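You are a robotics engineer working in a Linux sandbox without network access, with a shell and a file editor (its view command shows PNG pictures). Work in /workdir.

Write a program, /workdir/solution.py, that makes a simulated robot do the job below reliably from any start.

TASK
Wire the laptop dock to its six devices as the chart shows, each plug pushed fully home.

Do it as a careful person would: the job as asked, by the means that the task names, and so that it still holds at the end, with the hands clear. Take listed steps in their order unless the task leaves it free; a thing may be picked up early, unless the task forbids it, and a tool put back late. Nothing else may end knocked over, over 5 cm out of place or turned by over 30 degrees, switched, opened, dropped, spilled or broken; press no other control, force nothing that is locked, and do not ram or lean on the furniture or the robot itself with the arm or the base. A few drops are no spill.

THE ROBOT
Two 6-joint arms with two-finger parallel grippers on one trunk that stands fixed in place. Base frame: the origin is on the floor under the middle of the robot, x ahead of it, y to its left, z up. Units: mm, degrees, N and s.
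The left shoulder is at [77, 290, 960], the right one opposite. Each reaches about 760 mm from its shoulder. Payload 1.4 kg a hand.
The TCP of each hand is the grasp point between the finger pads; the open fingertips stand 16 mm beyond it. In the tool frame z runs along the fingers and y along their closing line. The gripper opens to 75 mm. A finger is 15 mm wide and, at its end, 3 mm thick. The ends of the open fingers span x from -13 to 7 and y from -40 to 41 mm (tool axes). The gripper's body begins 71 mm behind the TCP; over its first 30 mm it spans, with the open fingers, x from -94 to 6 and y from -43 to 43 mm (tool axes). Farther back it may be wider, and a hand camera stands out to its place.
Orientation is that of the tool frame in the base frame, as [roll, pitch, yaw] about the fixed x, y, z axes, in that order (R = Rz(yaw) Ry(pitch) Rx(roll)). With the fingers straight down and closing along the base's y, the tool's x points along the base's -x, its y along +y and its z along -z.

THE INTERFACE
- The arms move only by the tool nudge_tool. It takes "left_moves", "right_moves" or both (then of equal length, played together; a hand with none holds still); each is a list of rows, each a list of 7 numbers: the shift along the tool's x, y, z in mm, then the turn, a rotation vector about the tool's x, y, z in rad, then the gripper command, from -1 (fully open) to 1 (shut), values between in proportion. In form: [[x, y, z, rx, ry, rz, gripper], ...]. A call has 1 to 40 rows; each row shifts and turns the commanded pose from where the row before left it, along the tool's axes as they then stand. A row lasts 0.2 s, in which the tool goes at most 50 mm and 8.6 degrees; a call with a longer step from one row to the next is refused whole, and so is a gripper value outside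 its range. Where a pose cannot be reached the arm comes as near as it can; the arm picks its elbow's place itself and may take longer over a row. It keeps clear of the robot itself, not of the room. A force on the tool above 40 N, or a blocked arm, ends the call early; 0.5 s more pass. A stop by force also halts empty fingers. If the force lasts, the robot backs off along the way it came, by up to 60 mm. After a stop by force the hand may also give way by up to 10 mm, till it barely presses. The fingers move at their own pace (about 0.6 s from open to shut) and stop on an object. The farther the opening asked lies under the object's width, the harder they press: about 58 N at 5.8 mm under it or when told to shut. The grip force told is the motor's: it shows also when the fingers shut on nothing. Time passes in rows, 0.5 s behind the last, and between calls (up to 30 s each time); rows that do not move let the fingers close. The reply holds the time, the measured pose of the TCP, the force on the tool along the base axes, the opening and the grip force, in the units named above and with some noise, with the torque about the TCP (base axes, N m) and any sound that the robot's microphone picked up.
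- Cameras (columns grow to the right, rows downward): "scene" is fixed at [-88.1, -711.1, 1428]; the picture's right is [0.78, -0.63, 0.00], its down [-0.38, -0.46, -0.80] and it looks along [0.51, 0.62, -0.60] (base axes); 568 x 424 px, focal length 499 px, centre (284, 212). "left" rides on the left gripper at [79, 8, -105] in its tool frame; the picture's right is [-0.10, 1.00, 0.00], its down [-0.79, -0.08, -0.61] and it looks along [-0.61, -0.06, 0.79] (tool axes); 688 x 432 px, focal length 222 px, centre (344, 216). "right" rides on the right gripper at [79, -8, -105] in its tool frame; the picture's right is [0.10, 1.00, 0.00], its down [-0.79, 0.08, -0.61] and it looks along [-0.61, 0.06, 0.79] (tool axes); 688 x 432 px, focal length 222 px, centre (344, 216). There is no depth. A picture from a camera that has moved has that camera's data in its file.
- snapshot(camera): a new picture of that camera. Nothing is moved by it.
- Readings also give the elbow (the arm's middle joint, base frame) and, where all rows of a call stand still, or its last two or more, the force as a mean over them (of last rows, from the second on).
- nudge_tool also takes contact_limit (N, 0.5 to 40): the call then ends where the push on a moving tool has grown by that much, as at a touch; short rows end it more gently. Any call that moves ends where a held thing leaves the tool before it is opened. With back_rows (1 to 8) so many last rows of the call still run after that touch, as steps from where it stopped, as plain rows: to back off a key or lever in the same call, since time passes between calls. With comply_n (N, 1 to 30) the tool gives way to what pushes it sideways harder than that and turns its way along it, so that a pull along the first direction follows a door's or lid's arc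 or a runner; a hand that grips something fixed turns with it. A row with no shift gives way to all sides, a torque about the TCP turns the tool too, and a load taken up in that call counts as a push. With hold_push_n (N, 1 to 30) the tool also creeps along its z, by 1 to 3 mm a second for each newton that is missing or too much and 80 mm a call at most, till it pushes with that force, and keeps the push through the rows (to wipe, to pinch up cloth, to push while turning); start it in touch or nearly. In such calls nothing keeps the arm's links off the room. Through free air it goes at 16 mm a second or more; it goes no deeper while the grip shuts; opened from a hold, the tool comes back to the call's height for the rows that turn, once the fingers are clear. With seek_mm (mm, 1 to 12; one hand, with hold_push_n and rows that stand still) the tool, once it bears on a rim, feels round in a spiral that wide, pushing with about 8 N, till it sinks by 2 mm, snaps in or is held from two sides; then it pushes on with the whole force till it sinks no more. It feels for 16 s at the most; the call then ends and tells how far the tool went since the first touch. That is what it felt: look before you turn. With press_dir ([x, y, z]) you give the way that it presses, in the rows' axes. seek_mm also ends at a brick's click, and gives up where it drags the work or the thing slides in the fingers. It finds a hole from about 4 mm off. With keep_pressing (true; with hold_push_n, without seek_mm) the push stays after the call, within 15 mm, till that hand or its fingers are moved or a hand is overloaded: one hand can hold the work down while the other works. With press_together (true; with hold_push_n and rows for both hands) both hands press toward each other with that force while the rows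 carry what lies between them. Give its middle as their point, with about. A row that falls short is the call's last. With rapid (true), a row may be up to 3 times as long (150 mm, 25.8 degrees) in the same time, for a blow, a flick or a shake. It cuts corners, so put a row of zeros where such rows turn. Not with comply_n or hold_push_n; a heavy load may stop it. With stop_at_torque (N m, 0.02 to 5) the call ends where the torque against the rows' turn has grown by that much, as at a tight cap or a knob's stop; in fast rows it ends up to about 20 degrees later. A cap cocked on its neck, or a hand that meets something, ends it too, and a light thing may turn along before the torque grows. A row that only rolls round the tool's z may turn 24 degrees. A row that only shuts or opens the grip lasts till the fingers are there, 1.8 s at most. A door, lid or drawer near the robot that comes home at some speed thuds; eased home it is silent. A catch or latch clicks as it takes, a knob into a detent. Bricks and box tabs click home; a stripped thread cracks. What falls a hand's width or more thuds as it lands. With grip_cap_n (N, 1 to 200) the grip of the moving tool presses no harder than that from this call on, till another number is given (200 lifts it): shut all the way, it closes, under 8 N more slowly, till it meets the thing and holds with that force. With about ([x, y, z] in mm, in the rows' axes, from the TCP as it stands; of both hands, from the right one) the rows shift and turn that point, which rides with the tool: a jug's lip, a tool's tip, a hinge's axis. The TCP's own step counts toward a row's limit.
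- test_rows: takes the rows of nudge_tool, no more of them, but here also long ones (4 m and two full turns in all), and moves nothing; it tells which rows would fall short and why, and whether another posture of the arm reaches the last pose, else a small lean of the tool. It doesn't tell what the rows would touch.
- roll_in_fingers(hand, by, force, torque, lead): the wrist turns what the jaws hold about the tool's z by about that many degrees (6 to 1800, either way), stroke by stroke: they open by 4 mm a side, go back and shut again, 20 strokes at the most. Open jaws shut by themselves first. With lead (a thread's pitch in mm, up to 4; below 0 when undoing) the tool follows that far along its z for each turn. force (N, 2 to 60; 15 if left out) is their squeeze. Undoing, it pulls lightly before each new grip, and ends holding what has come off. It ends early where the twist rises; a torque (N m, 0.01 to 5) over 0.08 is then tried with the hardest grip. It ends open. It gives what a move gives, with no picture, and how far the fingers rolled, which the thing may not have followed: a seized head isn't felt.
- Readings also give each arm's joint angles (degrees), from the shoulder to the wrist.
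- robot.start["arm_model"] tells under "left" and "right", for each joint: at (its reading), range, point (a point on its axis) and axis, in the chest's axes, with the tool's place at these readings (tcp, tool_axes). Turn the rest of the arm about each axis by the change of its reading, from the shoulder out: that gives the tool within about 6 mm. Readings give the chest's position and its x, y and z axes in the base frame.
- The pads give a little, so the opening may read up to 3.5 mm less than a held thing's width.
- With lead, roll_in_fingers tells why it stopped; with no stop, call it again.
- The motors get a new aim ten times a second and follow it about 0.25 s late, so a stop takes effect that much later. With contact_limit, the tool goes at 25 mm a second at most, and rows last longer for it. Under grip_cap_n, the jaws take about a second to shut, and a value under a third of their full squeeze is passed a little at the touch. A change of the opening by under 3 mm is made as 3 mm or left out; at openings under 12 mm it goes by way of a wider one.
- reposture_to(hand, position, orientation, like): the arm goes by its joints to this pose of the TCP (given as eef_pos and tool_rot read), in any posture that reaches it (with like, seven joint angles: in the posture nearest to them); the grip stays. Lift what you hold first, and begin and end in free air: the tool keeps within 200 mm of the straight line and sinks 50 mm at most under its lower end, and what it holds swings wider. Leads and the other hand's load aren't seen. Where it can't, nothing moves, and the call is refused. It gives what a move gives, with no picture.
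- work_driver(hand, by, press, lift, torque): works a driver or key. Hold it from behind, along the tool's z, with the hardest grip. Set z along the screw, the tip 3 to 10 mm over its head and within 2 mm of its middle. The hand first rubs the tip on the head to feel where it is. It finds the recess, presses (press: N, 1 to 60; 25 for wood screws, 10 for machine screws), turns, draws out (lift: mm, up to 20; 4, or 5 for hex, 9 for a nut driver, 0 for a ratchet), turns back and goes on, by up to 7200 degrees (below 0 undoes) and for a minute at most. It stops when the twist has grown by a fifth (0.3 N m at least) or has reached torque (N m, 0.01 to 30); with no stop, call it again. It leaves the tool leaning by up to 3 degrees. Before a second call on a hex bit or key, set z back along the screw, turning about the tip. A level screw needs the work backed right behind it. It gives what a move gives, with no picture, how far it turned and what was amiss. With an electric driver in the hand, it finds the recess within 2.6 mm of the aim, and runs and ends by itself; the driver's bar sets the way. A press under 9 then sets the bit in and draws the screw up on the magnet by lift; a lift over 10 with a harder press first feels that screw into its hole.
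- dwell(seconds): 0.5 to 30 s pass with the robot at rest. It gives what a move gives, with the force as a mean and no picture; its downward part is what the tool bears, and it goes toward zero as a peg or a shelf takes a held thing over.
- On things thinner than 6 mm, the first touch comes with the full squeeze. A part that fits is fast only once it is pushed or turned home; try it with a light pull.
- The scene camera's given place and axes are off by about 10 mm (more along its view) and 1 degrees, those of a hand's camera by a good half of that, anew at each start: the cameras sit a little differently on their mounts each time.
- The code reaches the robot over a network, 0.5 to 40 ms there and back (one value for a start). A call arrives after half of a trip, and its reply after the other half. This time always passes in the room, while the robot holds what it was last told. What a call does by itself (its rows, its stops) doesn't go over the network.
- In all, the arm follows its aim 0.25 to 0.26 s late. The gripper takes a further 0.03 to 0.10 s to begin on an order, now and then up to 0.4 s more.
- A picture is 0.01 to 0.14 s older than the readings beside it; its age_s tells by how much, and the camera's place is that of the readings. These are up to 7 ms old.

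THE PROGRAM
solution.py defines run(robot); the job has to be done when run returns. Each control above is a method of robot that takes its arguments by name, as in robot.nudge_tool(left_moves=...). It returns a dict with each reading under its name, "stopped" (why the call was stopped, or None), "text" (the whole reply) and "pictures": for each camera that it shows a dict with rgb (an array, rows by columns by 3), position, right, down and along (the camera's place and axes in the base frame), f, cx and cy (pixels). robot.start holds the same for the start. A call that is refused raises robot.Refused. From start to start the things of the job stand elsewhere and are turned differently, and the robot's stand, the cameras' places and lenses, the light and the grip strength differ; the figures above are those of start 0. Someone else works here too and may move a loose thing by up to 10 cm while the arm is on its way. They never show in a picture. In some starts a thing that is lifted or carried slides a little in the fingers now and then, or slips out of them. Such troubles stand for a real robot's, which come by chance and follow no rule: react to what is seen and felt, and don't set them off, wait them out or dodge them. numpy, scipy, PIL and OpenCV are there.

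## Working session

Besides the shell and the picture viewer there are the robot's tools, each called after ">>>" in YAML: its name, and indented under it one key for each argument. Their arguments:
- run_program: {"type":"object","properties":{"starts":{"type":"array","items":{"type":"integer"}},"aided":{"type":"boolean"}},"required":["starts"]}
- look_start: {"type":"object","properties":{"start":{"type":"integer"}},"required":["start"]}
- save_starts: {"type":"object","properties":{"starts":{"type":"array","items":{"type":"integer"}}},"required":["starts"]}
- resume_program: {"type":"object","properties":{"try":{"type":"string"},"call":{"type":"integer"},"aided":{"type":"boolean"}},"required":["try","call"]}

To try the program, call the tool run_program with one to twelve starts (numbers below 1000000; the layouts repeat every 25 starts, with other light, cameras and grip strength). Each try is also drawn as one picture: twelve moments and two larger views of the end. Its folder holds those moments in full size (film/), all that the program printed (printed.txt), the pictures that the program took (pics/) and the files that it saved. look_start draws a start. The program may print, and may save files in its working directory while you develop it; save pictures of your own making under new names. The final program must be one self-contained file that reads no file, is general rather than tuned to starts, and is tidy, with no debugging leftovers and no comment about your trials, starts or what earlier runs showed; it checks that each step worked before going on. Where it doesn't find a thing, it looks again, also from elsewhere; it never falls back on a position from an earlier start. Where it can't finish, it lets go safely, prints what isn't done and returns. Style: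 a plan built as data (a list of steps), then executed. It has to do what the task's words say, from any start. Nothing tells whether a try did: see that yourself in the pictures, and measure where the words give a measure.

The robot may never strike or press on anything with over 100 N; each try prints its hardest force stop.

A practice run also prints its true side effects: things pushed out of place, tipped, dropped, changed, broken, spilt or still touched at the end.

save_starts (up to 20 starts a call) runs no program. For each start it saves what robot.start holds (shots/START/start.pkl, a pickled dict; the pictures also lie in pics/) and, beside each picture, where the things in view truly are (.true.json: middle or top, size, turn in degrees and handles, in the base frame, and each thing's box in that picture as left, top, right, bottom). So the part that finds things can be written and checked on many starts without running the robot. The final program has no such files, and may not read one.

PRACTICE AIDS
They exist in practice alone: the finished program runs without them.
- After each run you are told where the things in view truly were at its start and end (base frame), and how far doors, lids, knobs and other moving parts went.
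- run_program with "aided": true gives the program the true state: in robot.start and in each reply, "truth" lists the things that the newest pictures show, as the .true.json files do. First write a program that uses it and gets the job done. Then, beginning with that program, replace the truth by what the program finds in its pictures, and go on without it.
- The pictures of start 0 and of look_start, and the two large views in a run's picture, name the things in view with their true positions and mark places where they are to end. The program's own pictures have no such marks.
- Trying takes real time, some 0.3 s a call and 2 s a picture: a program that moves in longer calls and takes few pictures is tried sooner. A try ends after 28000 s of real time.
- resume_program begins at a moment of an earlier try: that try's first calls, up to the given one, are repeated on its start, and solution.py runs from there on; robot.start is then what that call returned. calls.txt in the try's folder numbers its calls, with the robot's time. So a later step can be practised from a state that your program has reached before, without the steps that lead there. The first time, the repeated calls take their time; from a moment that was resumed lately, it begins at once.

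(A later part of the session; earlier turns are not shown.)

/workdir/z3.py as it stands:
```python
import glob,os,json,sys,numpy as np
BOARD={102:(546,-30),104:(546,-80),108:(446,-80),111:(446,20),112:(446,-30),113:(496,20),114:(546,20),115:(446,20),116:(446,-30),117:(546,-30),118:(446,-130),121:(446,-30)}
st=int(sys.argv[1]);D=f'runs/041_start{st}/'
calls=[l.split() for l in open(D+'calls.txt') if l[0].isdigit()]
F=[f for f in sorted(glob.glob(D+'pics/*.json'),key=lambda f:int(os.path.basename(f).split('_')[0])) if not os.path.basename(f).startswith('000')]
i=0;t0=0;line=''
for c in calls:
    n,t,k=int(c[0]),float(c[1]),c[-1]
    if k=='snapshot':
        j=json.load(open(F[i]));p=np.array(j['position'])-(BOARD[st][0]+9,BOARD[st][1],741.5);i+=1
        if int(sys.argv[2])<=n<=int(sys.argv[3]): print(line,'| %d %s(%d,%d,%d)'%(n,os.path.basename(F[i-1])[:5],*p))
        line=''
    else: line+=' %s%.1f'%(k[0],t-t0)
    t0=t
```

View /workdir/v/b.png

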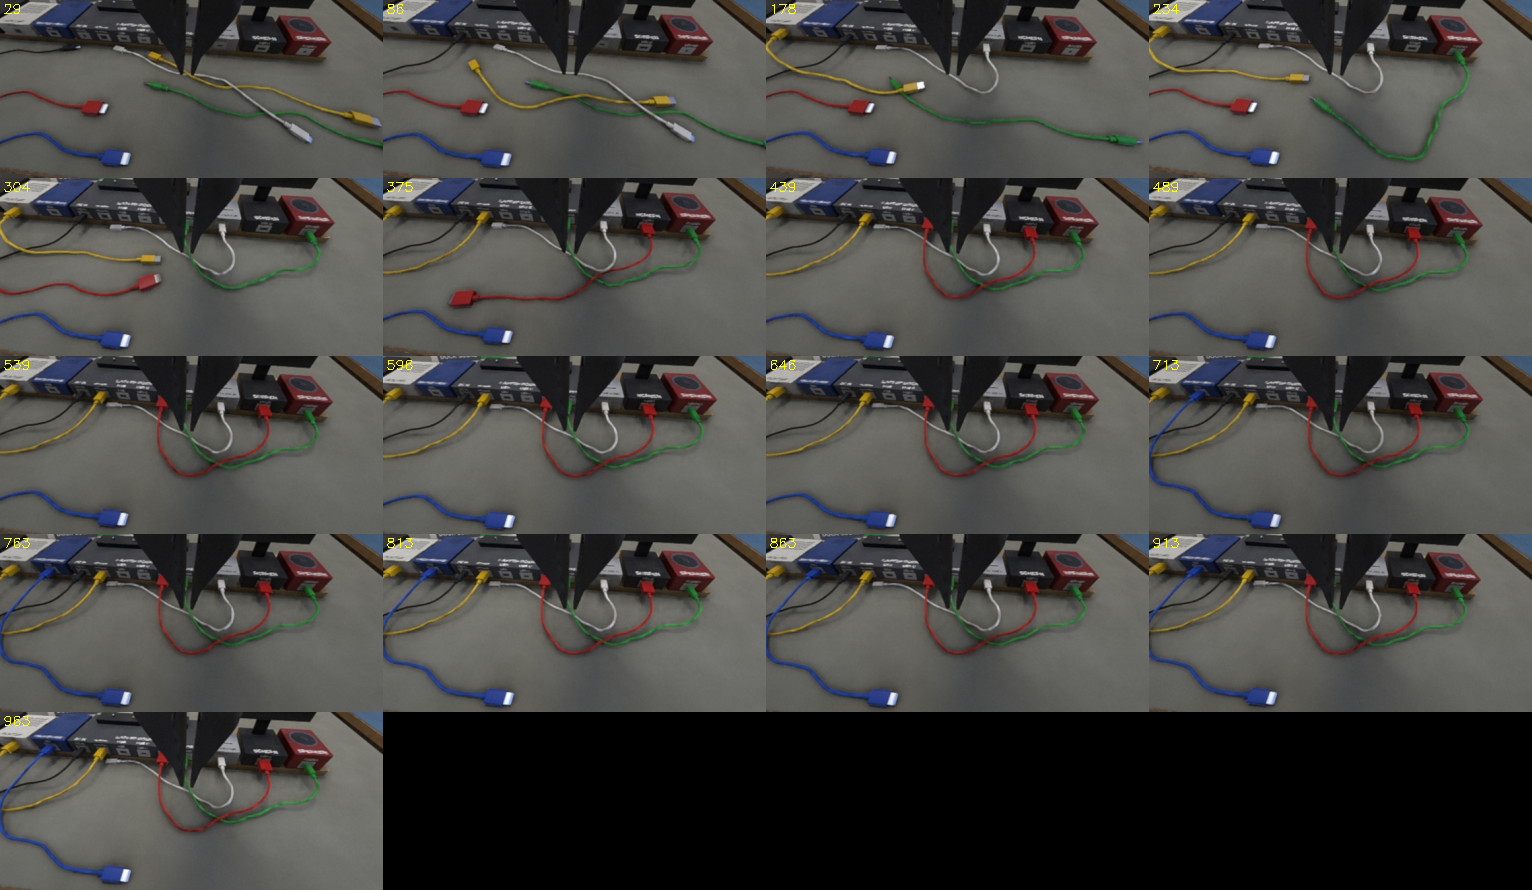

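View /workdir/v/a.png

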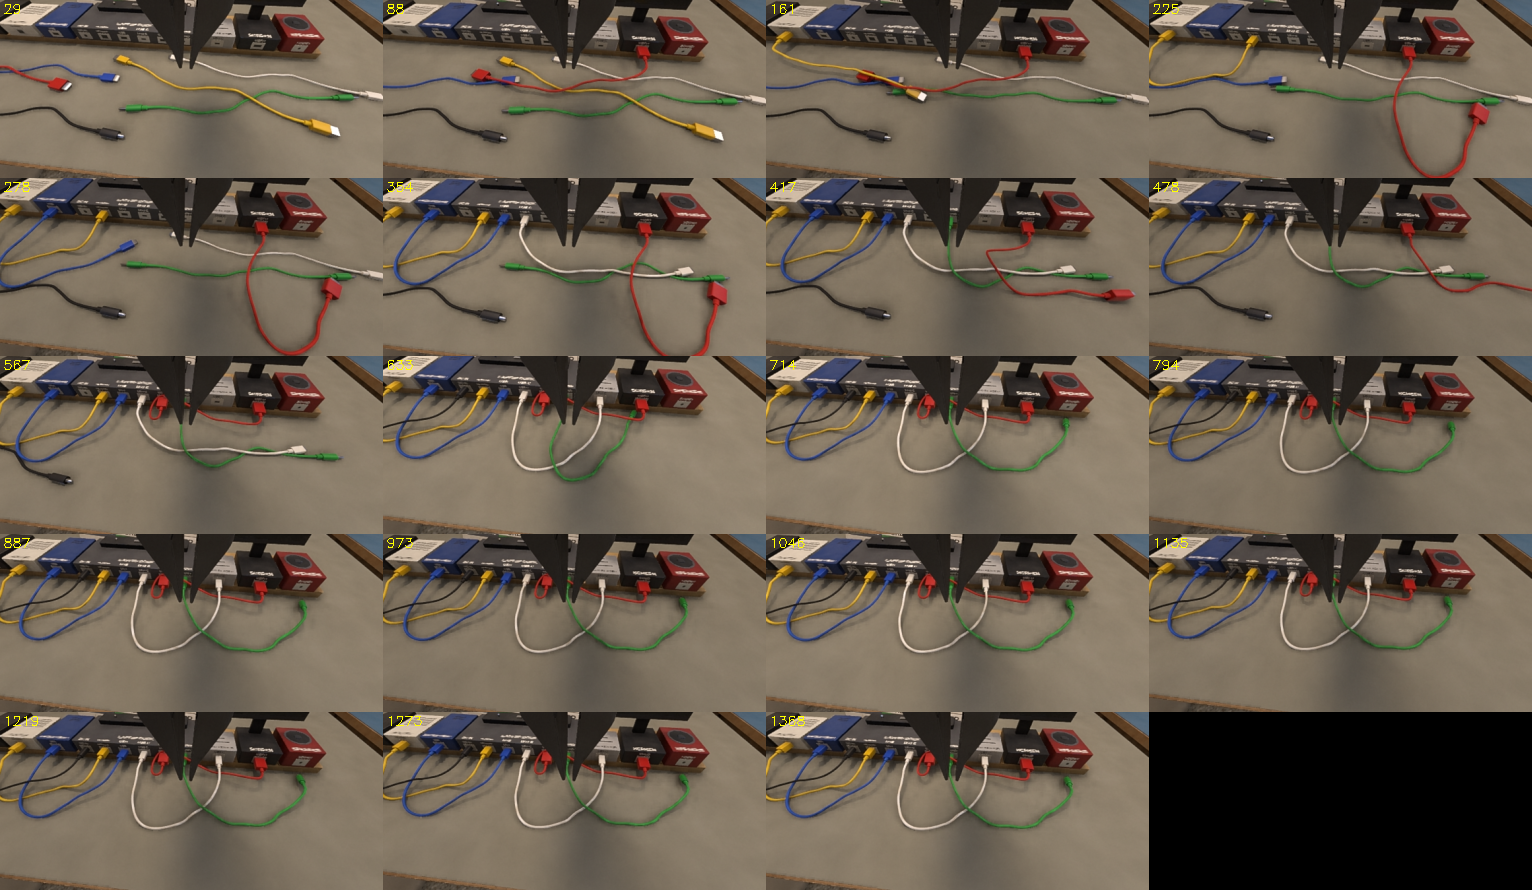

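```bash
cd /workdir && sed -i 's/^BOARD=.*/BOARD={200:(546,-80),218:(446,-130),223:(546,-180),220:(496,-180),222:(446,-80)}/; s/041_start/049_start/' z3.py && python3 z3.py 200 585 760 | grep -v ",2[34][0-9])" | awk '{printf "%s%s", $0, (NR%2?"   ":"\n")}'; echo; echo; python3 z3.py 218 425 540 | grep -v ",2[34][0-9])"
```

```text
 n3.2 n1.3 n2.4 n2.3 n0.7 n1.3 n1.3 | 592 647_l(-154,114,140)    r0.8 n1.9 r0.7 n2.2 | 603 658_r(-228,-141,250)
 r2.4 n3.5 | 609 664_r(-118,-205,118)    n2.6 | 611 666_r(-120,-203,79)
 n2.0 | 613 668_r(-122,-203,65)    n0.9 n0.8 n3.5 n2.9 | 618 673_r(-151,-195,92)
 n2.8 n1.7 n2.1 n2.3 n2.2 n2.3 n1.7 n2.3 n0.7 n1.0 n1.3 | 630 686_r(-145,-196,142)    r2.0 n2.0 r0.7 n2.5 | 649 705_r(-174,-156,185)
 r2.3 n2.0 r0.7 n2.3 | 674 731_r(-229,-138,116)    n2.6 | 676 733_r(-229,-135,82)
 n2.0 | 678 735_r(-229,-136,65)    n1.4 n0.9 n3.2 n2.9 | 683 740_r(-160,-360,91)
 n3.2 n2.4 n2.3 n2.0 d1.3 r0.7 n0.7 n0.9 n1.4 | 693 751_r(-151,-359,145)    n1.2 | 695 753_r(-158,-346,147)
 n0.9 | 697 755_r(-158,-371,152)    n1.6 r0.8 n1.5 | 701 759_r(-146,-359,136)
 n1.2 | 703 761_r(-155,-343,134)    n0.9 | 705 763_r(-153,-371,141)
 n3.0 | 707 765_r(-152,-361,107)    r0.8 n2.3 | 717 775_r(-228,-394,251)
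 r2.6 n1.9 r0.7 n2.4 | 730 788_r(-169,-230,188)    r0.7 n2.3 | 742 801_r(-228,-394,250)
 r1.9 n1.9 r0.7 n2.8 | 755 814_r(-140,-229,119)    n2.6 | 757 816_r(-158,-253,84)
 n2.1 | 759 818_r(-155,-253,65)   

 r2.7 n1.7 r0.7 n4.0 | 430 478_r(-55,-68,169)
 n3.1 | 432 480_r(-31,-68,128)
 r2.8 n1.7 r0.8 n3.9 | 455 504_r(-54,-66,170)
 n3.1 | 457 506_r(-31,-66,129)
 r2.4 n1.7 r0.8 n3.9 | 480 530_r(-53,-66,171)
 n3.1 | 482 532_r(-30,-66,128)
 r2.5 n1.7 r0.7 n3.9 | 505 556_r(-53,-65,169)
 n3.0 | 507 558_r(-30,-64,129)
 r2.3 n1.7 r0.7 n4.0 | 530 582_r(-54,-64,170)
 n3.0 | 532 584_r(-30,-63,129)
```

```bash
cd /workdir; ls; wc -l src/*.py; cat src/d_job.py
```

```text
ba.pkl
ba.py
ba2.pkl
ba2.py
base.py
board.py
build.py
core.py
dev.py
dl.py
dl2.py
e1.py
e10.py
e11.py
e12.py
e13.py
e14.py
e15.py
e16.py
e17.py
e18.py
e19.py
e2.py
e20.py
e21.py
e22.py
e23.py
e3.py
e4.py
e5.py
e6.py
e7.py
e8.py
e9.py
f1.py
f2.py
f3.py
fg.pkl
fg.py
final_041.py
final_049.py
final_new.py
k1.py
k2.py
kin.py
mont.py
pics
pl1.py
pl2.py
q1.py
runs
s1.py
s10.py
s11.py
s12.py
s13.py
s14.py
s15.py
s2.py
s3.py
s4.py
s5.py
s6.py
s7.py
s8.py
s9.py
shots
sl.py
solution.py
sq.sh
src
src_019
src_021
src_031
src_040
src_041
src_049
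st.py
start0
survey.pkl
t1.py
t2.py
t3.py
t4.py
t5.py
u1.py
u2.py
u3.py
u4.py
u5.py
u6.py
u7.py
u8.py
v
vis0.py
vis1.py
w1.py
w2.py
w3.py
w4.py
w5.py
w6.py
w7.py
x1.py
x2.py
x3.py
x4.py
x5.py
xdev.py
xt2.py
xtest.py
xtest2.py
y1.py
y2.py
y3.py
z1.py
z2.pkl
z2.py
z3.py
z4.py
  272 src/a_geometry.py
  310 src/b_view.py
  132 src/b_wires.py
  317 src/c_arm.py
  645 src/d_job.py
 1676 total
# ---------------------------------------------------------------------------------------------- the job

MOST_TRIES = 20  # at one step, counting the moves that only free or turn its plug
SURVEYS = (((-120, 130), (-120, 390)), ((-60, 40), (-120, 230), (-60, 330), (-120, 470)))  # to each side
CLEAR = 0.65  # the score of a plug that is clearly seen
PUSH, PUSHES = np.array([1, 0, -0.05]), (22, 29, 33, 36, 36)  # the way of a push, and its forces in N
SPOTS = grid(np.arange(-4, 4.1, 0.25), np.arange(-5, 5.1, 0.25))  # where a hole may be, from where it seems to be


class Way(namedtuple("Way", "arm grip")):
    """A way to hold a plug: the arm, and its tool in the plug's frame."""

    def serves(self, plugs, elbow=38):
        """Whether the arm can take each of these plugs so, and lift it."""
        return np.all([self.arm.reaches(shifted(plugs @ self.grip, (0, 0, up)), elbow) for up in (0, 55)], axis=0)


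def ends_of(colour):
    """A lead's two sockets, the left one first."""
    return sorted(("dock", LEADS[colour].device), key=lambda end: -socket_y(colour, end))


def middle_of(plug, colour):
    return carry(plug, (-LEADS[colour].body[0] / 2, 0, 0))


def flat(plug, colour):
    return placed((*plug[:2, 3], LEADS[colour].body[2] / 2), heading_of(plug))


def grips_on(colour):
    """The tool in a plug's frame: steep with its camera behind the plug, steep with it ahead, and slanting."""
    length, _, height = LEADS[colour].body
    return [hand((x, 0, -height / 2), heading, tilt)
            for x, heading, tilt in ((-length / 2 - 6.5, 0, 5), (6.5 - length / 2, 180, 5), (2 - length, 0, 30))]


class OnEdge(Stuck):
    """A plug lies on its side, so it wouldn't fit its socket."""


def log(*a):
    pass


class Job:
    def __init__(self, robot):
        self.robot, self.arms = robot, [Arm(robot, side) for side in ("left", "right")]
        self.home, self.ajar, self.snagged, self.on_edge = set(), set(), set(), set()
        self.table, self.wires, self.loose, self.load = None, {}, {}, None
        self.tries, self.troubles, self.last_gaps, self.missed_spots = Counter(), {}, {}, []

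    @property
    def latched(self):
        """How many plugs are latched, going by the sounds."""
        return sum(arm.latched for arm in self.arms)

    # -- getting to know the scene

    def get_bearings(self, arm):
        start = View(self.robot.start["pictures"][arm.side], arm.mount, arm.opening)
        arm.take_stock()
        if not arm.calibrate(start):
            arm.move(shifted(arm.tool, (0, 40 * arm.sign, 0)) @ placed((0, 0, 0), pitch=-20))
            if not arm.calibrate(arm.snapshot()):
                raise Stuck("the %s camera doesn't show the fingers" % arm.side)
        arm.set_opening(7)
        for x, y, z, tilt in ((380, 140, 890, 30), (390, 200, 920, 20), (360, 140, 950, 25), (400, 260, 880, 35)):
            arm.move(arm.to_board @ hand((x, y * arm.sign, z), 0, tilt), speed=42)
            if arm.find_board(arm.snapshot()):
                break
        else:
            raise Stuck("the board with the dock wasn't found")
        y = np.clip(carry(arm.to_board, (400, 260 * arm.sign, 0))[1], -280, 280)
        for heading in (45 * arm.sign, -45 * arm.sign):
            arm.move(hand((-100, y, 85), heading, 25), speed=42)
            arm.look()
        self.park(arm)

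    def park(self, arm):
        x, y, _ = carry(arm.to_board, (290, 400 * arm.sign, 0))
        goal = hand((x, min(y, 480), 220), 0, 20)
        if norm(arm.tool[:3, 3] - goal[:3, 3]) > 30:
            arm.travel(goal)

    def take_turn(self, arm):
        for other in self.arms:
            if other is not arm:
                self.park(other)

    def look(self, arm, *wanted):
        """A picture in which the plugs in the sockets don't count, but for those of the wanted steps."""
        view = arm.snapshot()
        for colour, end in (self.home | self.ajar).difference(wanted):
            length, width, height = LEADS[colour].body
            view.hide(inv(view.camera) @ socket_pose(colour, end), prism(-length - 12, 0, section(width + 3, height + 3)))
        arm.locate(view)
        return view

    def look_down(self, arm, x, y):
        """A list with a picture of the table about here, or empty if the arm doesn't get there."""
        poses = (hand((np.clip(x - back, -150, -70), y + more * arm.sign, z), 0, tilt)
                 for more in (0, 50, -50, 100, -100)
                 for back, tilt, z in ((30, 5, 130), (65, 5, 130), (65, 15, 145), (100, 25, 170)))
        goal = next((T for T in poses if arm.reaches(T)), None)
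        if goal is None:
            return []
        self.take_turn(arm)
        arm.travel(goal, opening=7)
        return [self.look(arm)]

    def survey(self, places):
        """Pictures of the table from over these places on each side."""
        arms = sorted(self.arms, key=lambda arm: arm.tool[2, 3])
        return [view for arm in arms for x, y in places for view in self.look_down(arm, x, y * arm.sign)]

    def map_leads(self, views):
        """Finds how the leads lie, and pairs each loose plug with a socket: left with left."""
        seated = self.home | self.ajar
        self.table, self.loose = TableMap(views, seated), {}
        for colour in LEADS:
            ends = sorted(ends_of(colour), key=lambda end: (colour, end) not in seated)
            tied = tuple((colour, end) in seated for end in ends)
            course, plugs = self.table.find_lead(colour, ends[:sum(tied)])
            if plugs[1][0] == np.inf > plugs[0][0] or not any(tied) and course[0].imag < course[-1].imag:
                course, plugs = course[::-1], plugs[::-1]
            self.wires[colour] = Wire(colour, tuple(ends), tied, course, self.table.covered(colour, course), False)
            self.loose.update({Step(colour, end): plug for end, plug in zip(ends, plugs) if (colour, end) not in seated})

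    def clearance(self, way, plug, opening):
        return way.arm.clearance(plug @ way.grip, opening, self.home | self.ajar)

    def others(self, colour):
        return [wire for wire in self.wires.values() if wire.colour != colour]

    def arms_for(self, y):
        return sorted(self.arms, key=lambda arm: -arm.sign * carry(inv(arm.to_board), (0, y, 0))[1])

    # -- choosing a hold

    def can_take(self, way, plug, colour):
        return way.serves(plug) and self.clearance(way, plug, LEADS[colour].body[1] + 8) > 2.5

    def ways_in(self, colour, end):
        """The holds in which an arm can push the plug home, the best first."""
        length, _, height = LEADS[colour].body
        socket, ways = socket_pose(colour, end), []
        for askew in (0, 6, -6, 12, -12):
            for tilt, back in ((30, -2), (21, 2)):
                grip = hand((-length - back, 0, -height / 2), 0, tilt)
                turned = placed((4 - length, 0, 0), askew) @ pose(at=(length - 4, 0, 0)) @ grip
                ways += [Way(arm, turned) for arm in self.arms_for(socket[1, 3]) if arm.reaches(socket @ grip, elbow=40)]
        return ways

    def resting_place(self, way, plug, colour, end):
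        """The best free place to lay a plug in this hold and take it to its socket from, and its cost."""
        length, _, height = LEADS[colour].body
        trials = grid(np.arange(-190, -55, 10), plug[1, 3] + np.arange(-240, 241, 12), np.arange(-120, 121, 15))
        places = np.array([placed((x, y, height / 2), heading) for x, y, heading in trials])
        fronts, aheads = trials[:, :2] @ (1, 1j), turn(trials[:, 2])
        tails, tail = fronts - (length + 40) * aheads, carry(plug, (-length - 40, 0, 0))[:2] @ (1, 1j)
        costs = (400 * sum(other.crowds(colour, fronts, aheads, 14) for other in self.others(colour))
                 + abs(wrap(trials[:, 2] - heading_of(plug))) + 0.5 * abs(tails - tail)
                 + 20 * np.maximum(0, abs(tails.real + 122) - 72))
        for other in ends_of(colour):
            if (colour, other) in self.home:
                costs += 20 * np.maximum(0, abs(tails + 60 - 1j * socket_y(colour, other)) - 220)
        good = np.any([np.all([onward.serves(places @ placed((0, 0, 0), more), elbow=48) for more in (-20, 20)], 0)
                       for onward in self.ways_in(colour, end)[:2]], 0)
        costs += np.where(good, 0, 1000 + 5 * abs(trials[:, 2]) + 2 * abs(trials[:, 1] - socket_y(colour, end)))
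        costs[~way.serves(places, elbow=42)] = np.inf
        return places[costs.argmin()], costs.min()

    def detour(self, plug, colour, end):
        """A hold on the plug and a place to lay it, from where it is better taken to its socket; or None."""
        ways = [Way(arm, grip) for grip in grips_on(colour) for arm in self.arms]
        options = [(way, *self.resting_place(way, plug, colour, end)) for way in ways if self.can_take(way, plug, colour)]
        way, place, cost = min(options, key=lambda option: option[2], default=(None, None, np.inf))
        return (way, place) if cost < np.inf else None

    # -- handling a plug

    def sight(self, arm, plug, colour, leeway):
        """The plug's pose after a close look, and whether it was seen; it is expected within the leeway."""
        view = self.look(arm)
        fit = view.fit_plug(inv(view.camera) @ plug, colour, spread(leeway, leeway, 1, 1, 2, 1.3 * leeway))
        log("sight", arm, view, colour, plug @ twist(fit.twist), fit)
        return (plug @ twist(fit.twist), True) if fit.share > 0.35 else (plug, False)

    def take(self, way, plug, colour, any_side=False):
        """Grips the plug and returns its pose in the tool's frame."""
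        arm, (_, width, height) = way.arm, LEADS[colour].body
        askew = abs(np.sin(np.radians(heading_of(way.grip @ hand((0, 0, 0))))))
        self.take_turn(arm)
        arm.travel(shifted(plug @ way.grip, (0, 0, 50)), opening=width + 20)
        plug, seen = self.sight(arm, plug, colour, 5)
        if not seen:
            raise Stuck("the %s plug doesn't lie as it seemed to" % colour)
        for room in (13, 7, 5.5):
            opening = width + room + 14 * askew
            while opening > width + room and self.clearance(way, flat(plug, colour), opening) < 2.5:
                opening -= 1
            arm.set_opening(opening)
            arm.hover(shifted(flat(plug, colour) @ way.grip, (0, 0, height + 7)), within=room / 4)
            plug, _ = self.sight(arm, plug, colour, 2)
            tool = flat(plug, colour) @ way.grip
            arm.move(shifted(tool, (0, 0, height + 3)), shifted(tool, (0, 0, -6)), speed=4, shake=True)
            too_high = (inv(flat(plug, colour)) @ arm.tool)[2, 3] - way.grip[2, 3]
            log("down", np.r_[0, 0, too_high], arm.force)
            if too_high < 3.3:
                plug, _ = self.sight(arm, plug, colour, 1.5)
                arm.open_to(0)
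                log("shut", arm.opening - width)
                if not LEADS[colour].round and 0.35 <= arm.opening - width < 2.6:
                    self.press_flat(arm)
                    log("flattened", arm.opening - width)
                on_edge = not LEADS[colour].round and height - 2.5 < arm.opening < min(width - 1.6, height + 0.35)
                if on_edge and not any_side:
                    self.let_go(arm, colour)
                    raise OnEdge("the %s plug lies on its side" % colour)
                if on_edge or -3 < arm.opening - width < (2 if any_side else 0.35):
                    held = self.squared(inv(arm.tool) @ flat(plug, colour), colour)
                    self.load = arm, held
                    return held
            if too_high < 6.5:
                arm.open_to(width + 26)
            arm.move(shifted(arm.tool, (0, 0, 22)), speed=8)
        raise Stuck("the fingers didn't close on the %s plug alone" % colour)

    @staticmethod
    def press_flat(arm):
        """A plug that lies a little rolled jams between the pads. A light grip that slides down it lays it flat."""
        down, q = arm.tool, arm.q
        arm.open_to(arm.opening + 6)
        arm.move(shifted(down, (0, 0, 5.5)), speed=2, shake=True)
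        log("raised", arm.tool[:3, 3] - down[:3, 3])
        arm.open_to(0, force=3)
        arm.press(q, np.array([0, 0, -1]), down[:3, 3], (2, 5, 8, 11, 11, 11, 6, 2), shake=True)
        log("pressed", arm.tool[:3, 3] - down[:3, 3], arm.opening)
        arm.open_to(0)

    @staticmethod
    def squared(held, colour):
        """The pose that the flat pads give a plug as they close."""
        side = np.array([0, np.sign(held[1, 1]), 0])
        nose = held[:3, 0] * (1, 0, 1) / norm(held[::2, 0])
        turn = np.c_[nose, side, np.cross(nose, side)]
        return pose(turn, middle_of(held, colour) * (1, 0, 1) + nose * LEADS[colour].body[0] / 2)

    def check_hold(self, arm, colour):
        if arm.opening < LEADS[colour].body[1] - 3.5:
            raise Stuck("the %s plug slipped out of the fingers" % colour)

    def let_go(self, arm, colour):
        self.load, arm.bias = None, np.zeros(6)
        arm.open_to(LEADS[colour].body[1] + 8)
        arm.move(shifted(arm.tool, (0, 0, 45)) @ pose(at=(0, 0, -10)), speed=15)

    def lift(self, arm, held, colour, height):
        """The tool's way up with a plug; first it draws the nose from under whatever may lie on it."""
        plug = arm.tool @ held
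        back = -plug[:3, 0] * (1, 1, 0) * LEADS[colour].nose
        back[0] = np.clip(back[0], min(0, -180 - plug[0, 3]), max(0, -60 - plug[0, 3]))
        return [shifted(arm.tool, back + (0, 0, up)) for up in (3, height)]

    def lay_down(self, arm, held, colour, place):
        tool = place @ inv(held)
        arm.move(shifted(tool, (0, 0, 24)), speed=15)
        arm.move(shifted(tool, (0, 0, -1)), speed=6)
        self.let_go(arm, colour)

    def turn_aside(self, plug, colour, end):
        """Lays the plug where it is better taken from. Like the moves that follow, it returns whether it found a way to."""
        detour = self.detour(plug, colour, end)
        if detour is None:
            return False
        way, place = detour
< truncated lines 405-486 >
...elf, wire, dearest):
        """Grips the cable where it lies free and draws the plug to a free place, if that can be done at this cost."""
        for _, joint, pull in takewhile(lambda option: option[0] < dearest, self.drags(wire)):
            at, along = wire.course[joint], wire.course[joint - 1] - wire.course[joint + 1]
            spot, pull = placed((at.real, at.imag, 0), np.angle(along, deg=True)), np.array([pull.real, pull.imag, 0])
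            for way in (Way(arm, hand((-6.5 * np.cos(np.radians(h)), 0, 0), h)) for h in (0, 180) for arm in self.arms):
                stops = [shifted(spot, part * pull) for part in (0, 0.5, 1)]
                if all(way.serves(stop) and self.clearance(way, stop, 17) > 8 for stop in stops):
                    log("drag", spot, pull, _)
                    tool = self.take_cable(way, spot, wire.colour)
                    way.arm.move(shifted(tool, (0, 0, 5)), shifted(tool, 1.05 * pull + (0, 0, 5)), speed=6)
                    self.let_go(way.arm, wire.colour)
                    return True
        return False

    def take_cable(self, way, spot, colour):
        """Grips a cable at about this spot and returns the tool's pose."""
        arm, sides, (at, along) = way.arm, np.arange(-12, 13), flat_place(spot)
        self.missed_spots.append(at)
        self.take_turn(arm)
        arm.travel(shifted(spot @ way.grip, (0, 0, 60)), opening=17)
        table = TableMap([self.look(arm)], self.home)
        shows = table.at(table.leads[colour], at + along * (1j * sides[:, None] + mesh(np.arange(-9, 10, 3), (-1, 1))))
        side = sides[np.argmax(shows.mean(1) - 0.02 * abs(sides))]
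        tool = spot @ pose(at=(0, side, 0)) @ way.grip
        arm.hover(shifted(tool, (0, 0, 18)))
        arm.move(shifted(tool, (0, 0, -6)), speed=4, shake=True)
        arm.open_to(0)
        log("cable", float(side), arm.tool[:3, 3] - tool[:3, 3], arm.opening)
        if not 0.8 < arm.opening < 4.5:
            self.let_go(arm, colour)
            raise Stuck("the fingers didn't close on the %s cable alone" % colour)
        self.missed_spots.pop()
        return tool

    # -- plugging in

    def seen_in_hand(self, arm, held, colour):
        """The plug's pose in the fingers, corrected by its outline in a new picture."""
        self.check_hold(arm, colour)
        view, seen = self.look(arm), inv(arm.mount) @ held
        for cov in (spread(1.5, 0.8, 2.5, 1, 2, 1), spread(3, 1.5, 5, 1, 6, 1)):
            fit = view.fit_plug(seen, colour, cov, rear=colour == "black")
            log("hand", arm, view, colour, arm.tool @ held @ twist(fit.twist), fit)
            if fit.share > 0.4:
                return held @ twist(fit.twist)
        return held

    @staticmethod
    def lean(arm, held, at, forces, shake=False):
        """Pushes the plug straight on at this place with these forces, one a row. Returns where it then is."""
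        arm.press(arm.solve(pose(at=at) @ inv(held), arm.q), PUSH, at, forces, shake)
        log("lean", max(forces), untwist(arm.tool @ held), arm.force)
        return (arm.tool @ held)[:3, 3]

    def offer(self, arm, held, colour, socket, spot, steer):
        """Sets the nose lightly against the socket and steers it to a spot there. Returns where its tip then is."""
        nose, shallowest = LEADS[colour].nose, np.inf
        for _ in range(6):
            arm.move(shifted(socket, steer + (-nose, *spot)) @ inv(held), speed=1.5, shake=True)
            tip = carry(arm.tool @ held, (nose, 0, 0)) - socket[:3, 3]
            log("offer", spot, tip, steer)
            if tip[0] < -5:
                steer[0] = min(steer[0] + 4, 14)
                continue
            if norm((tip[1:] - spot) / (0.7, 0.9)) < 1 or tip[0] > shallowest + 1.5:
                break
            shallowest = min(shallowest, tip[0])
            steer[:] = tip[0] + 4, *(steer[1:] - np.clip(tip[1:] - spot, -2.5, 2.5))
        if (abs(tip) > (8, 6, 7)).any():
            raise Stuck("something keeps the %s plug off its socket" % colour)
        return tip

    def enter(self, arm, held, colour, socket):
        """Tries the likeliest spots till the nose sticks in the hole. Returns the plug's pose in the fingers."""
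        chances, steer = np.exp(-norm(SPOTS / (1.0, 1.5), axis=1) ** 2 / 2), np.array([6.0, 0, 0])
        for count in range(8):
            tip = self.offer(arm, held, colour, socket, SPOTS[chances.argmax()], steer)
            self.check_hold(arm, colour)
            touch = (arm.tool @ held)[:3, 3]
            pushed = self.lean(arm, held, touch + (3, 0, 0), (4, 8, 11, 13, 13, 13, 9, 5, 2))
            if arm.snapped or pushed[0] > touch[0] + 4 and norm(pushed[1:] - touch[1:]) < 3:
                return held
            if self.lean(arm, held, pushed, (0, -1, -1.3, -1.3, -1.3, -1.3), shake=True)[0] > pushed[0] - 2:
                return held
            if count == 0:
                ray = held[:3, 3] - arm.mount[:3, 3]
                held, steer[0] = shifted(held, -tip[0] * ray / (ray @ held[:3, 0])), 4
            held = self.seen_in_hand(arm, held, colour)
            log("missed", tip, tip)
            chances *= 1 - (0.85 if count else 0.4) * np.exp(-norm(SPOTS - tip[1:], axis=1) ** 2 / 1.5)
        raise Stuck("the %s plug doesn't find its hole" % colour)

    def push_home(self, arm, held, colour, end, forces):
        """Pushes a little harder each time till the plug snaps home, lets go and looks. A plug can look home a
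        millimetre before it latches, so it counts only with a snap: now, or an earlier one that no other accounts for."""
        entry = at = (arm.tool @ held)[:3, 3]
        for force in forces:
            if arm.snapped:
                break
            if norm(at[1:] - entry[1:]) > 3.2 or abs(at[2] - SOCKET_Z) > 5:
                raise Stuck("the %s plug slides off the %s's socket" % (colour, end))
            at = self.lean(arm, held, np.r_[at[0] + 2, entry[1:]], (5, 10, 14, force, force, 14, 9, 4, 1))
        self.lean(arm, held, at, (0.5,))
        self.let_go(arm, colour)
        gap = self.gap(arm, colour, end)
        if arm.snapped and gap < 3 or forces == PUSHES and self.latched > len(self.home) and gap < 1.5:
            self.home.add(Step(colour, end))
            return
        if gap < np.inf:
            self.ajar.add(Step(colour, end))
        raise Stuck("the %s plug didn't snap into the %s" % (colour, end))

    def gap(self, arm, colour, end):
        """How far a plug stands out of its socket; infinite if none is seen in it. Unless it is plainly home, the hand
        looks from two more places."""
        socket, tool, gaps = socket_pose(colour, end), arm.tool, []
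        for aside in (0, 14, -14):
            if aside:
                arm.move(shifted(tool, (-8, aside, 5)))
            view = self.look(arm, (colour, end))
            fit = view.fit_plug(inv(view.camera) @ socket, colour, spread(4, 0.5, 0.4, 1, 1, 1))
            log("gap", arm, view, colour, socket @ twist(fit.twist), fit)
            gaps.append(-fit.twist[0] if fit.share > 0.42 and -fit.twist[0] < LEADS[colour].nose else np.inf)
            if view.located and gaps[0] < 0.8:
                break
        self.last_gaps[colour, end] = np.median(gaps)
        return self.last_gaps[colour, end]

    def plug_in(self, way, plug, wire):
        arm, colour, end = way.arm, wire.colour, wire.ends[0]
        socket = socket_pose(colour, end)
        _, (x, y, heading) = wire.plugged(self.others(colour), lambda stop: way.serves(placed((*stop[:2], 20), stop[2])))
        held = self.take(way, plug, colour)
        drawn, raised = self.lift(arm, held, colour, 50)
        log("via", np.array([x, y, heading]))
        arm.move(drawn, speed=8)
        arm.move(raised, shifted(raised, (min(0, -60 - (raised @ held)[0, 3]), 0, 0)),
                 placed((min(x, -60), y, 54), heading) @ inv(held), shifted(socket, (-65, 0, 25)) @ inv(held), speed=22)
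        self.check_hold(arm, colour)
        arm.hover(shifted(socket, (-LEADS[colour].nose - 7, 0, 0)) @ inv(held), speed=12, within=3.5)
        arm.snapped = False
        self.push_home(arm, self.enter(arm, self.seen_in_hand(arm, held, colour), colour, socket), colour, end, PUSHES[:2])

    def over_socket(self, colour, end):
        """Brings the open hand over a socket and returns the hold for its plug."""
        way = self.ways_in(colour, end)[0]
        self.take_turn(way.arm)
        way.arm.travel(shifted(socket_pose(colour, end) @ way.grip, (-5, 0, 45)), opening=LEADS[colour].body[1] + 10)
        return way

    def push_again(self, colour, end):
        """Takes a plug that sits in its socket and pushes it home, unless it is seen and was heard to be there."""
        self.ajar.discard((colour, end))
        arm, grip = self.over_socket(colour, end)
        gap = self.gap(arm, colour, end)
        if gap == np.inf:
            raise Stuck("the %s plug has left the %s" % (colour, end))
        if gap < 1.5 and self.latched > len(self.home | self.ajar):
            self.home.add(Step(colour, end))
            return
        plug = shifted(socket_pose(colour, end), (-gap, 0, 0))
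        arm.hover(shifted(plug @ grip, (0, 0, 16)))
        self.look(arm)
        arm.move(plug @ grip, speed=4, shake=True)
        arm.open_to(0)
        self.check_hold(arm, colour)
        self.load, arm.snapped = (arm, inv(arm.tool) @ plug), False
        self.push_home(*self.load, colour, end, PUSHES)

    def inspect(self):
        """Looks at every plug that counts as home. If one has popped and none is seen to be out, all are in doubt."""
        for colour, end in sorted(self.home, key=lambda step: socket_y(*step)):
            gap = self.gap(self.over_socket(colour, end).arm, colour, end)
            if gap > 1.5:
                self.home.remove((colour, end))
            if 1.5 < gap < np.inf:
                self.ajar.add(Step(colour, end))
        if self.latched < len(self.home):
            self.home, self.ajar = set(), self.ajar | self.home

    def do(self, step):
        """Takes a plug home, or else a part of the way: it frees it, or lays it where it is better taken from."""
        if step in self.ajar:
            self.push_again(*step)
            return
        (score, plug), wire = self.loose[step], self.wires[step.colour].starting_at(step.end)
        if abs(wire.course[0] - wire.socket) < 35 and abs(heading_of(plug)) < 35:
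            if self.gap(self.over_socket(*step).arm, *step) < np.inf:
                self.push_again(*step)
                return
        way = next((way for way in self.ways_in(*step) if self.can_take(way, plug, step.colour)), None)
        hindrance = max(wire.hindered_by(other) for other in self.others(step.colour))
        log("connect", *step, plug, way, score, float(hindrance))
        if step in self.on_edge and step not in self.snagged:
            if wire.tied[1] and self.straighten(plug, wire) or self.drag_out(wire, 6.0):
                self.on_edge.discard(step)
                return
        if step in self.snagged or (hindrance > 0.5 or score < CLEAR) and self.tries[step] % 3:
            if self.drag_out(wire, 2.0):
                self.snagged.discard(step)
                return
        if way:
            self.plug_in(way, plug, wire)
        elif not (self.turn_aside(plug, *step) or self.drag_out(wire, 1.2) or self.rake_out(plug, step.colour)
                  or self.drag_out(wire, 6.0)):
            raise Stuck("no good hold on the %s plug was found" % step.colour)

    def recover(self, colour, end):
        """Lays down what a hand still holds, lifts the hands off the table and lets any cable drop from them."""
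        if self.load:
            arm, held = self.load
            with suppress(Stuck):
                self.check_hold(arm, colour)
                x, _, z = (arm.tool @ held)[:3, 3]
                arm.move(shifted(arm.tool, (min(0, -30 - x), 0, 0)), shifted(arm.tool, (min(0, -70 - x), 0, 45 - z)), speed=10)
                self.lay_down(arm, held, colour, self.resting_place(Way(arm, inv(held)), arm.tool @ held, colour, end)[0])
            if self.load:
                with suppress(Stuck):
                    self.let_go(arm, colour)
        for arm in self.arms:
            arm.rise()
            if 60 < arm.tool[2, 3] < 150:
                arm.open_to(60)

    # -- the plan

    def missing(self):
        """The steps that aren't done, the dock's from the outside in and then the devices' from the inside out."""
        steps = [Step(colour, end) for colour in LEADS for end in ends_of(colour) if (colour, end) not in self.home]
        return sorted(steps, key=lambda step: abs(socket_y(*step)) * (-1 if step.end == "dock" else 1))

    def plan(self):
        """The steps that are still to be tried, in the best order for the leads as they lie now. Where the first one's
        plug isn't clear to see, it looks from more places."""
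        if self.latched < len(self.home):
            self.inspect()
        steps = [step for step in self.missing() if self.tries[step] < MOST_TRIES]
        if not steps or self.ajar.intersection(steps):
            return sorted(steps, key=lambda step: -self.last_gaps[step] if step in self.ajar else np.inf)
        views = []
        for places in SURVEYS:
            views += self.survey(places)
            self.map_leads(views)
            steps = best_order(steps, self.wires, {step: 0.1 * (self.tries[step] // 5) for step in steps})
            if self.loose[steps[0]][0] > CLEAR:
                break
        log("plan", steps)
        return steps

    def execute(self, plan):
        """Works through the plan. As each move shifts other leads, too, the rest of it is put in order anew after each."""
        while plan:
            step = plan[0]
            self.tries[step] += 1
            try:
                self.do(step)
            except Stuck as trouble:
                log("stuck", trouble)
                self.troubles[step] = trouble
                if isinstance(trouble, OnEdge):
                    self.on_edge.add(step)
                    self.snagged.discard(step)
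                elif not self.load and step not in self.ajar:
                    self.snagged ^= {step}  # where the plug wasn't got, try its cable, and the other way round
                self.recover(*step)
            if len(plan) == 1 and step in self.home:
                self.inspect()
            plan = self.plan()


def run(robot):
    job = Job(robot)
    try:
        for arm in job.arms:
            job.get_bearings(arm)
    except Stuck as trouble:
        print("Nothing is done: %s." % trouble)
        return
    for _ in range(4):
        with suppress(Stuck):
            job.execute(job.plan())
    for arm in job.arms:
        with suppress(Stuck):
            job.park(arm)
    for step in job.missing():
        print("Not done: the %s lead isn't home in the %s (%s)." % (*step, job.troubles.get(step, "its plug wasn't reached")))
```

```bash
cd /workdir; sed -n 250,345p src/d_job.py
```

```text
    def check_hold(self, arm, colour):
        if arm.opening < LEADS[colour].body[1] - 3.5:
            raise Stuck("the %s plug slipped out of the fingers" % colour)

    def let_go(self, arm, colour):
        self.load, arm.bias = None, np.zeros(6)
        arm.open_to(LEADS[colour].body[1] + 8)
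        arm.move(shifted(arm.tool, (0, 0, 45)) @ pose(at=(0, 0, -10)), speed=15)

    def lift(self, arm, held, colour, height):
        """The tool's way up with a plug; first it draws the nose from under whatever may lie on it."""
        plug = arm.tool @ held
        back = -plug[:3, 0] * (1, 1, 0) * LEADS[colour].nose
        back[0] = np.clip(back[0], min(0, -180 - plug[0, 3]), max(0, -60 - plug[0, 3]))
        return [shifted(arm.tool, back + (0, 0, up)) for up in (3, height)]

    def lay_down(self, arm, held, colour, place):
        tool = place @ inv(held)
        arm.move(shifted(tool, (0, 0, 24)), speed=15)
        arm.move(shifted(tool, (0, 0, -1)), speed=6)
        self.let_go(arm, colour)

    def turn_aside(self, plug, colour, end):
        """Lays the plug where it is better taken from. Like the moves that follow, it returns whether it found a way to."""
        detour = self.detour(plug, colour, end)
        if detour is None:
            return False
        way, place = detour
        log("aside", way, place)
        held = self.take(way, plug, colour)
        way.arm.move(*self.lift(way.arm, held, colour, 26), speed=8)
        self.lay_down(way.arm, held, colour, place)
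        return True

    def stretches(self, plug, wire):
        """The holds for pulling a lead straight from the end that is home, each with the plug's stops on the way."""
        colour, length = wire.colour, LEADS[wire.colour].body[0]
        side = np.sign(np.diff(np.unwrap(np.angle(np.diff(wire.course)))).sum())  # to which it unbends
        lines = side * np.array([110, 106, 114, 102, 118])
        tails = wire.course[-1] - length - 12 + np.outer(turn(lines), np.arange(CABLE - 52, CABLE + 1, 13))
        crowded = sum(other.crowds(colour, tails[:, -2] + length * turn(lines), turn(lines), 8) for other in self.others(colour))
        for bend in (0, 15, 30):
            for line in np.argsort(crowded, kind="stable"):
                heading = lines[line] - side * bend
                stops = [placed((tail.real, tail.imag, 30), heading) @ pose(at=(length, 0, 0)) for tail in tails[line]]
                for way in (Way(arm, grip) for grip in grips_on(colour)[::-1] for arm in self.arms):
                    before, after = (heading_of(T @ way.grip @ hand((0, 0, 0))) for T in (plug, stops[0]))
                    if (abs(after - before - heading + heading_of(plug)) < 90
                            and all(self.can_take(way, flat(T, colour), colour) for T in (plug, stops[0], stops[-1]))):
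                        yield way, stops

    def straighten(self, plug, wire):
        """Draws a lead gently taut and lets go of its plug, which then untwists: a bend in the cable kept it on its side."""
        way, stops = next(self.stretches(plug, wire), (None, None))
        if way is None:
            return False
        log("straighten", way, stops[0])
        arm, held = way.arm, self.take(way, plug, wire.colour, any_side=True)
        arm.move(*self.lift(arm, held, wire.colour, 30), speed=8)
        for stop in stops:
            arm.move(stop @ inv(held), speed=15, settle=True)
            log("taut", (inv(arm.tool @ held) @ stop)[:3, 3], arm.opening)
            if (inv(arm.tool @ held) @ stop)[0, 3] > 4.5:
                break
        self.lay_down(arm, held, wire.colour, flat(stop, wire.colour) @ pose(at=(-14, 0, 3)))
        return True

    def rake_out(self, plug, colour):
        """Draws a plug away from the board by the cable behind it."""
        if middle_of(plug, colour)[0] < -70:
            return False
        x, y, _ = carry(plug, (-LEADS[colour].body[0] - 28, 0, 0))
        for arm in sorted(self.arms, key=lambda arm: -arm.sign * y):
            for heading in (90, -90, 80, -80):
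                start = hand((min(-4, x + 35), y - 6 * np.sign(heading), 0), heading, 0, -18 * np.sign(heading))
                if (all(arm.reaches(shifted(start, by)) for by in ((0, 0, 0), (0, 0, 60), (-80, 0, 0)))
                        and arm.clearance(shifted(start, (-12, 0, 0)), 0, self.home | self.ajar) > 4):
                    self.take_turn(arm)
                    arm.travel(shifted(start, (-25, 0, 55)), opening=0)
                    self.look(arm)
                    arm.hover(shifted(start, (-4, 0, 14)))
                    self.look(arm)
                    arm.move(shifted(start, (2, 0, 10)), shifted(start, (2, 0, -4)), speed=3, shake=True)
                    log("rake", arm.tool[:3, 3] - start[:3, 3], arm.force)
                    arm.move(shifted(start, (-70, 0, -3)), speed=6)
                    arm.move(shifted(start, (-62, 0, 45)), speed=15)
                    return True
        return False

    def drags(self, wire):
        """The ways to draw a plug along by its cable, each as its cost, the joint to be gripped and the pull."""
        others, course, options = self.others(wire.colour), wire.course, []
        for joint in range(7, 28, 2):
            along = np.exp(1j * np.angle(course[joint + 1] - course[joint - 1]))
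            pulls = along * np.outer(turn(np.arange(-100, 101, 25)), (40, 75, 115)).ravel()
            sweeps = np.linspace(0, pulls, 9, axis=1)[:, 1:]
```

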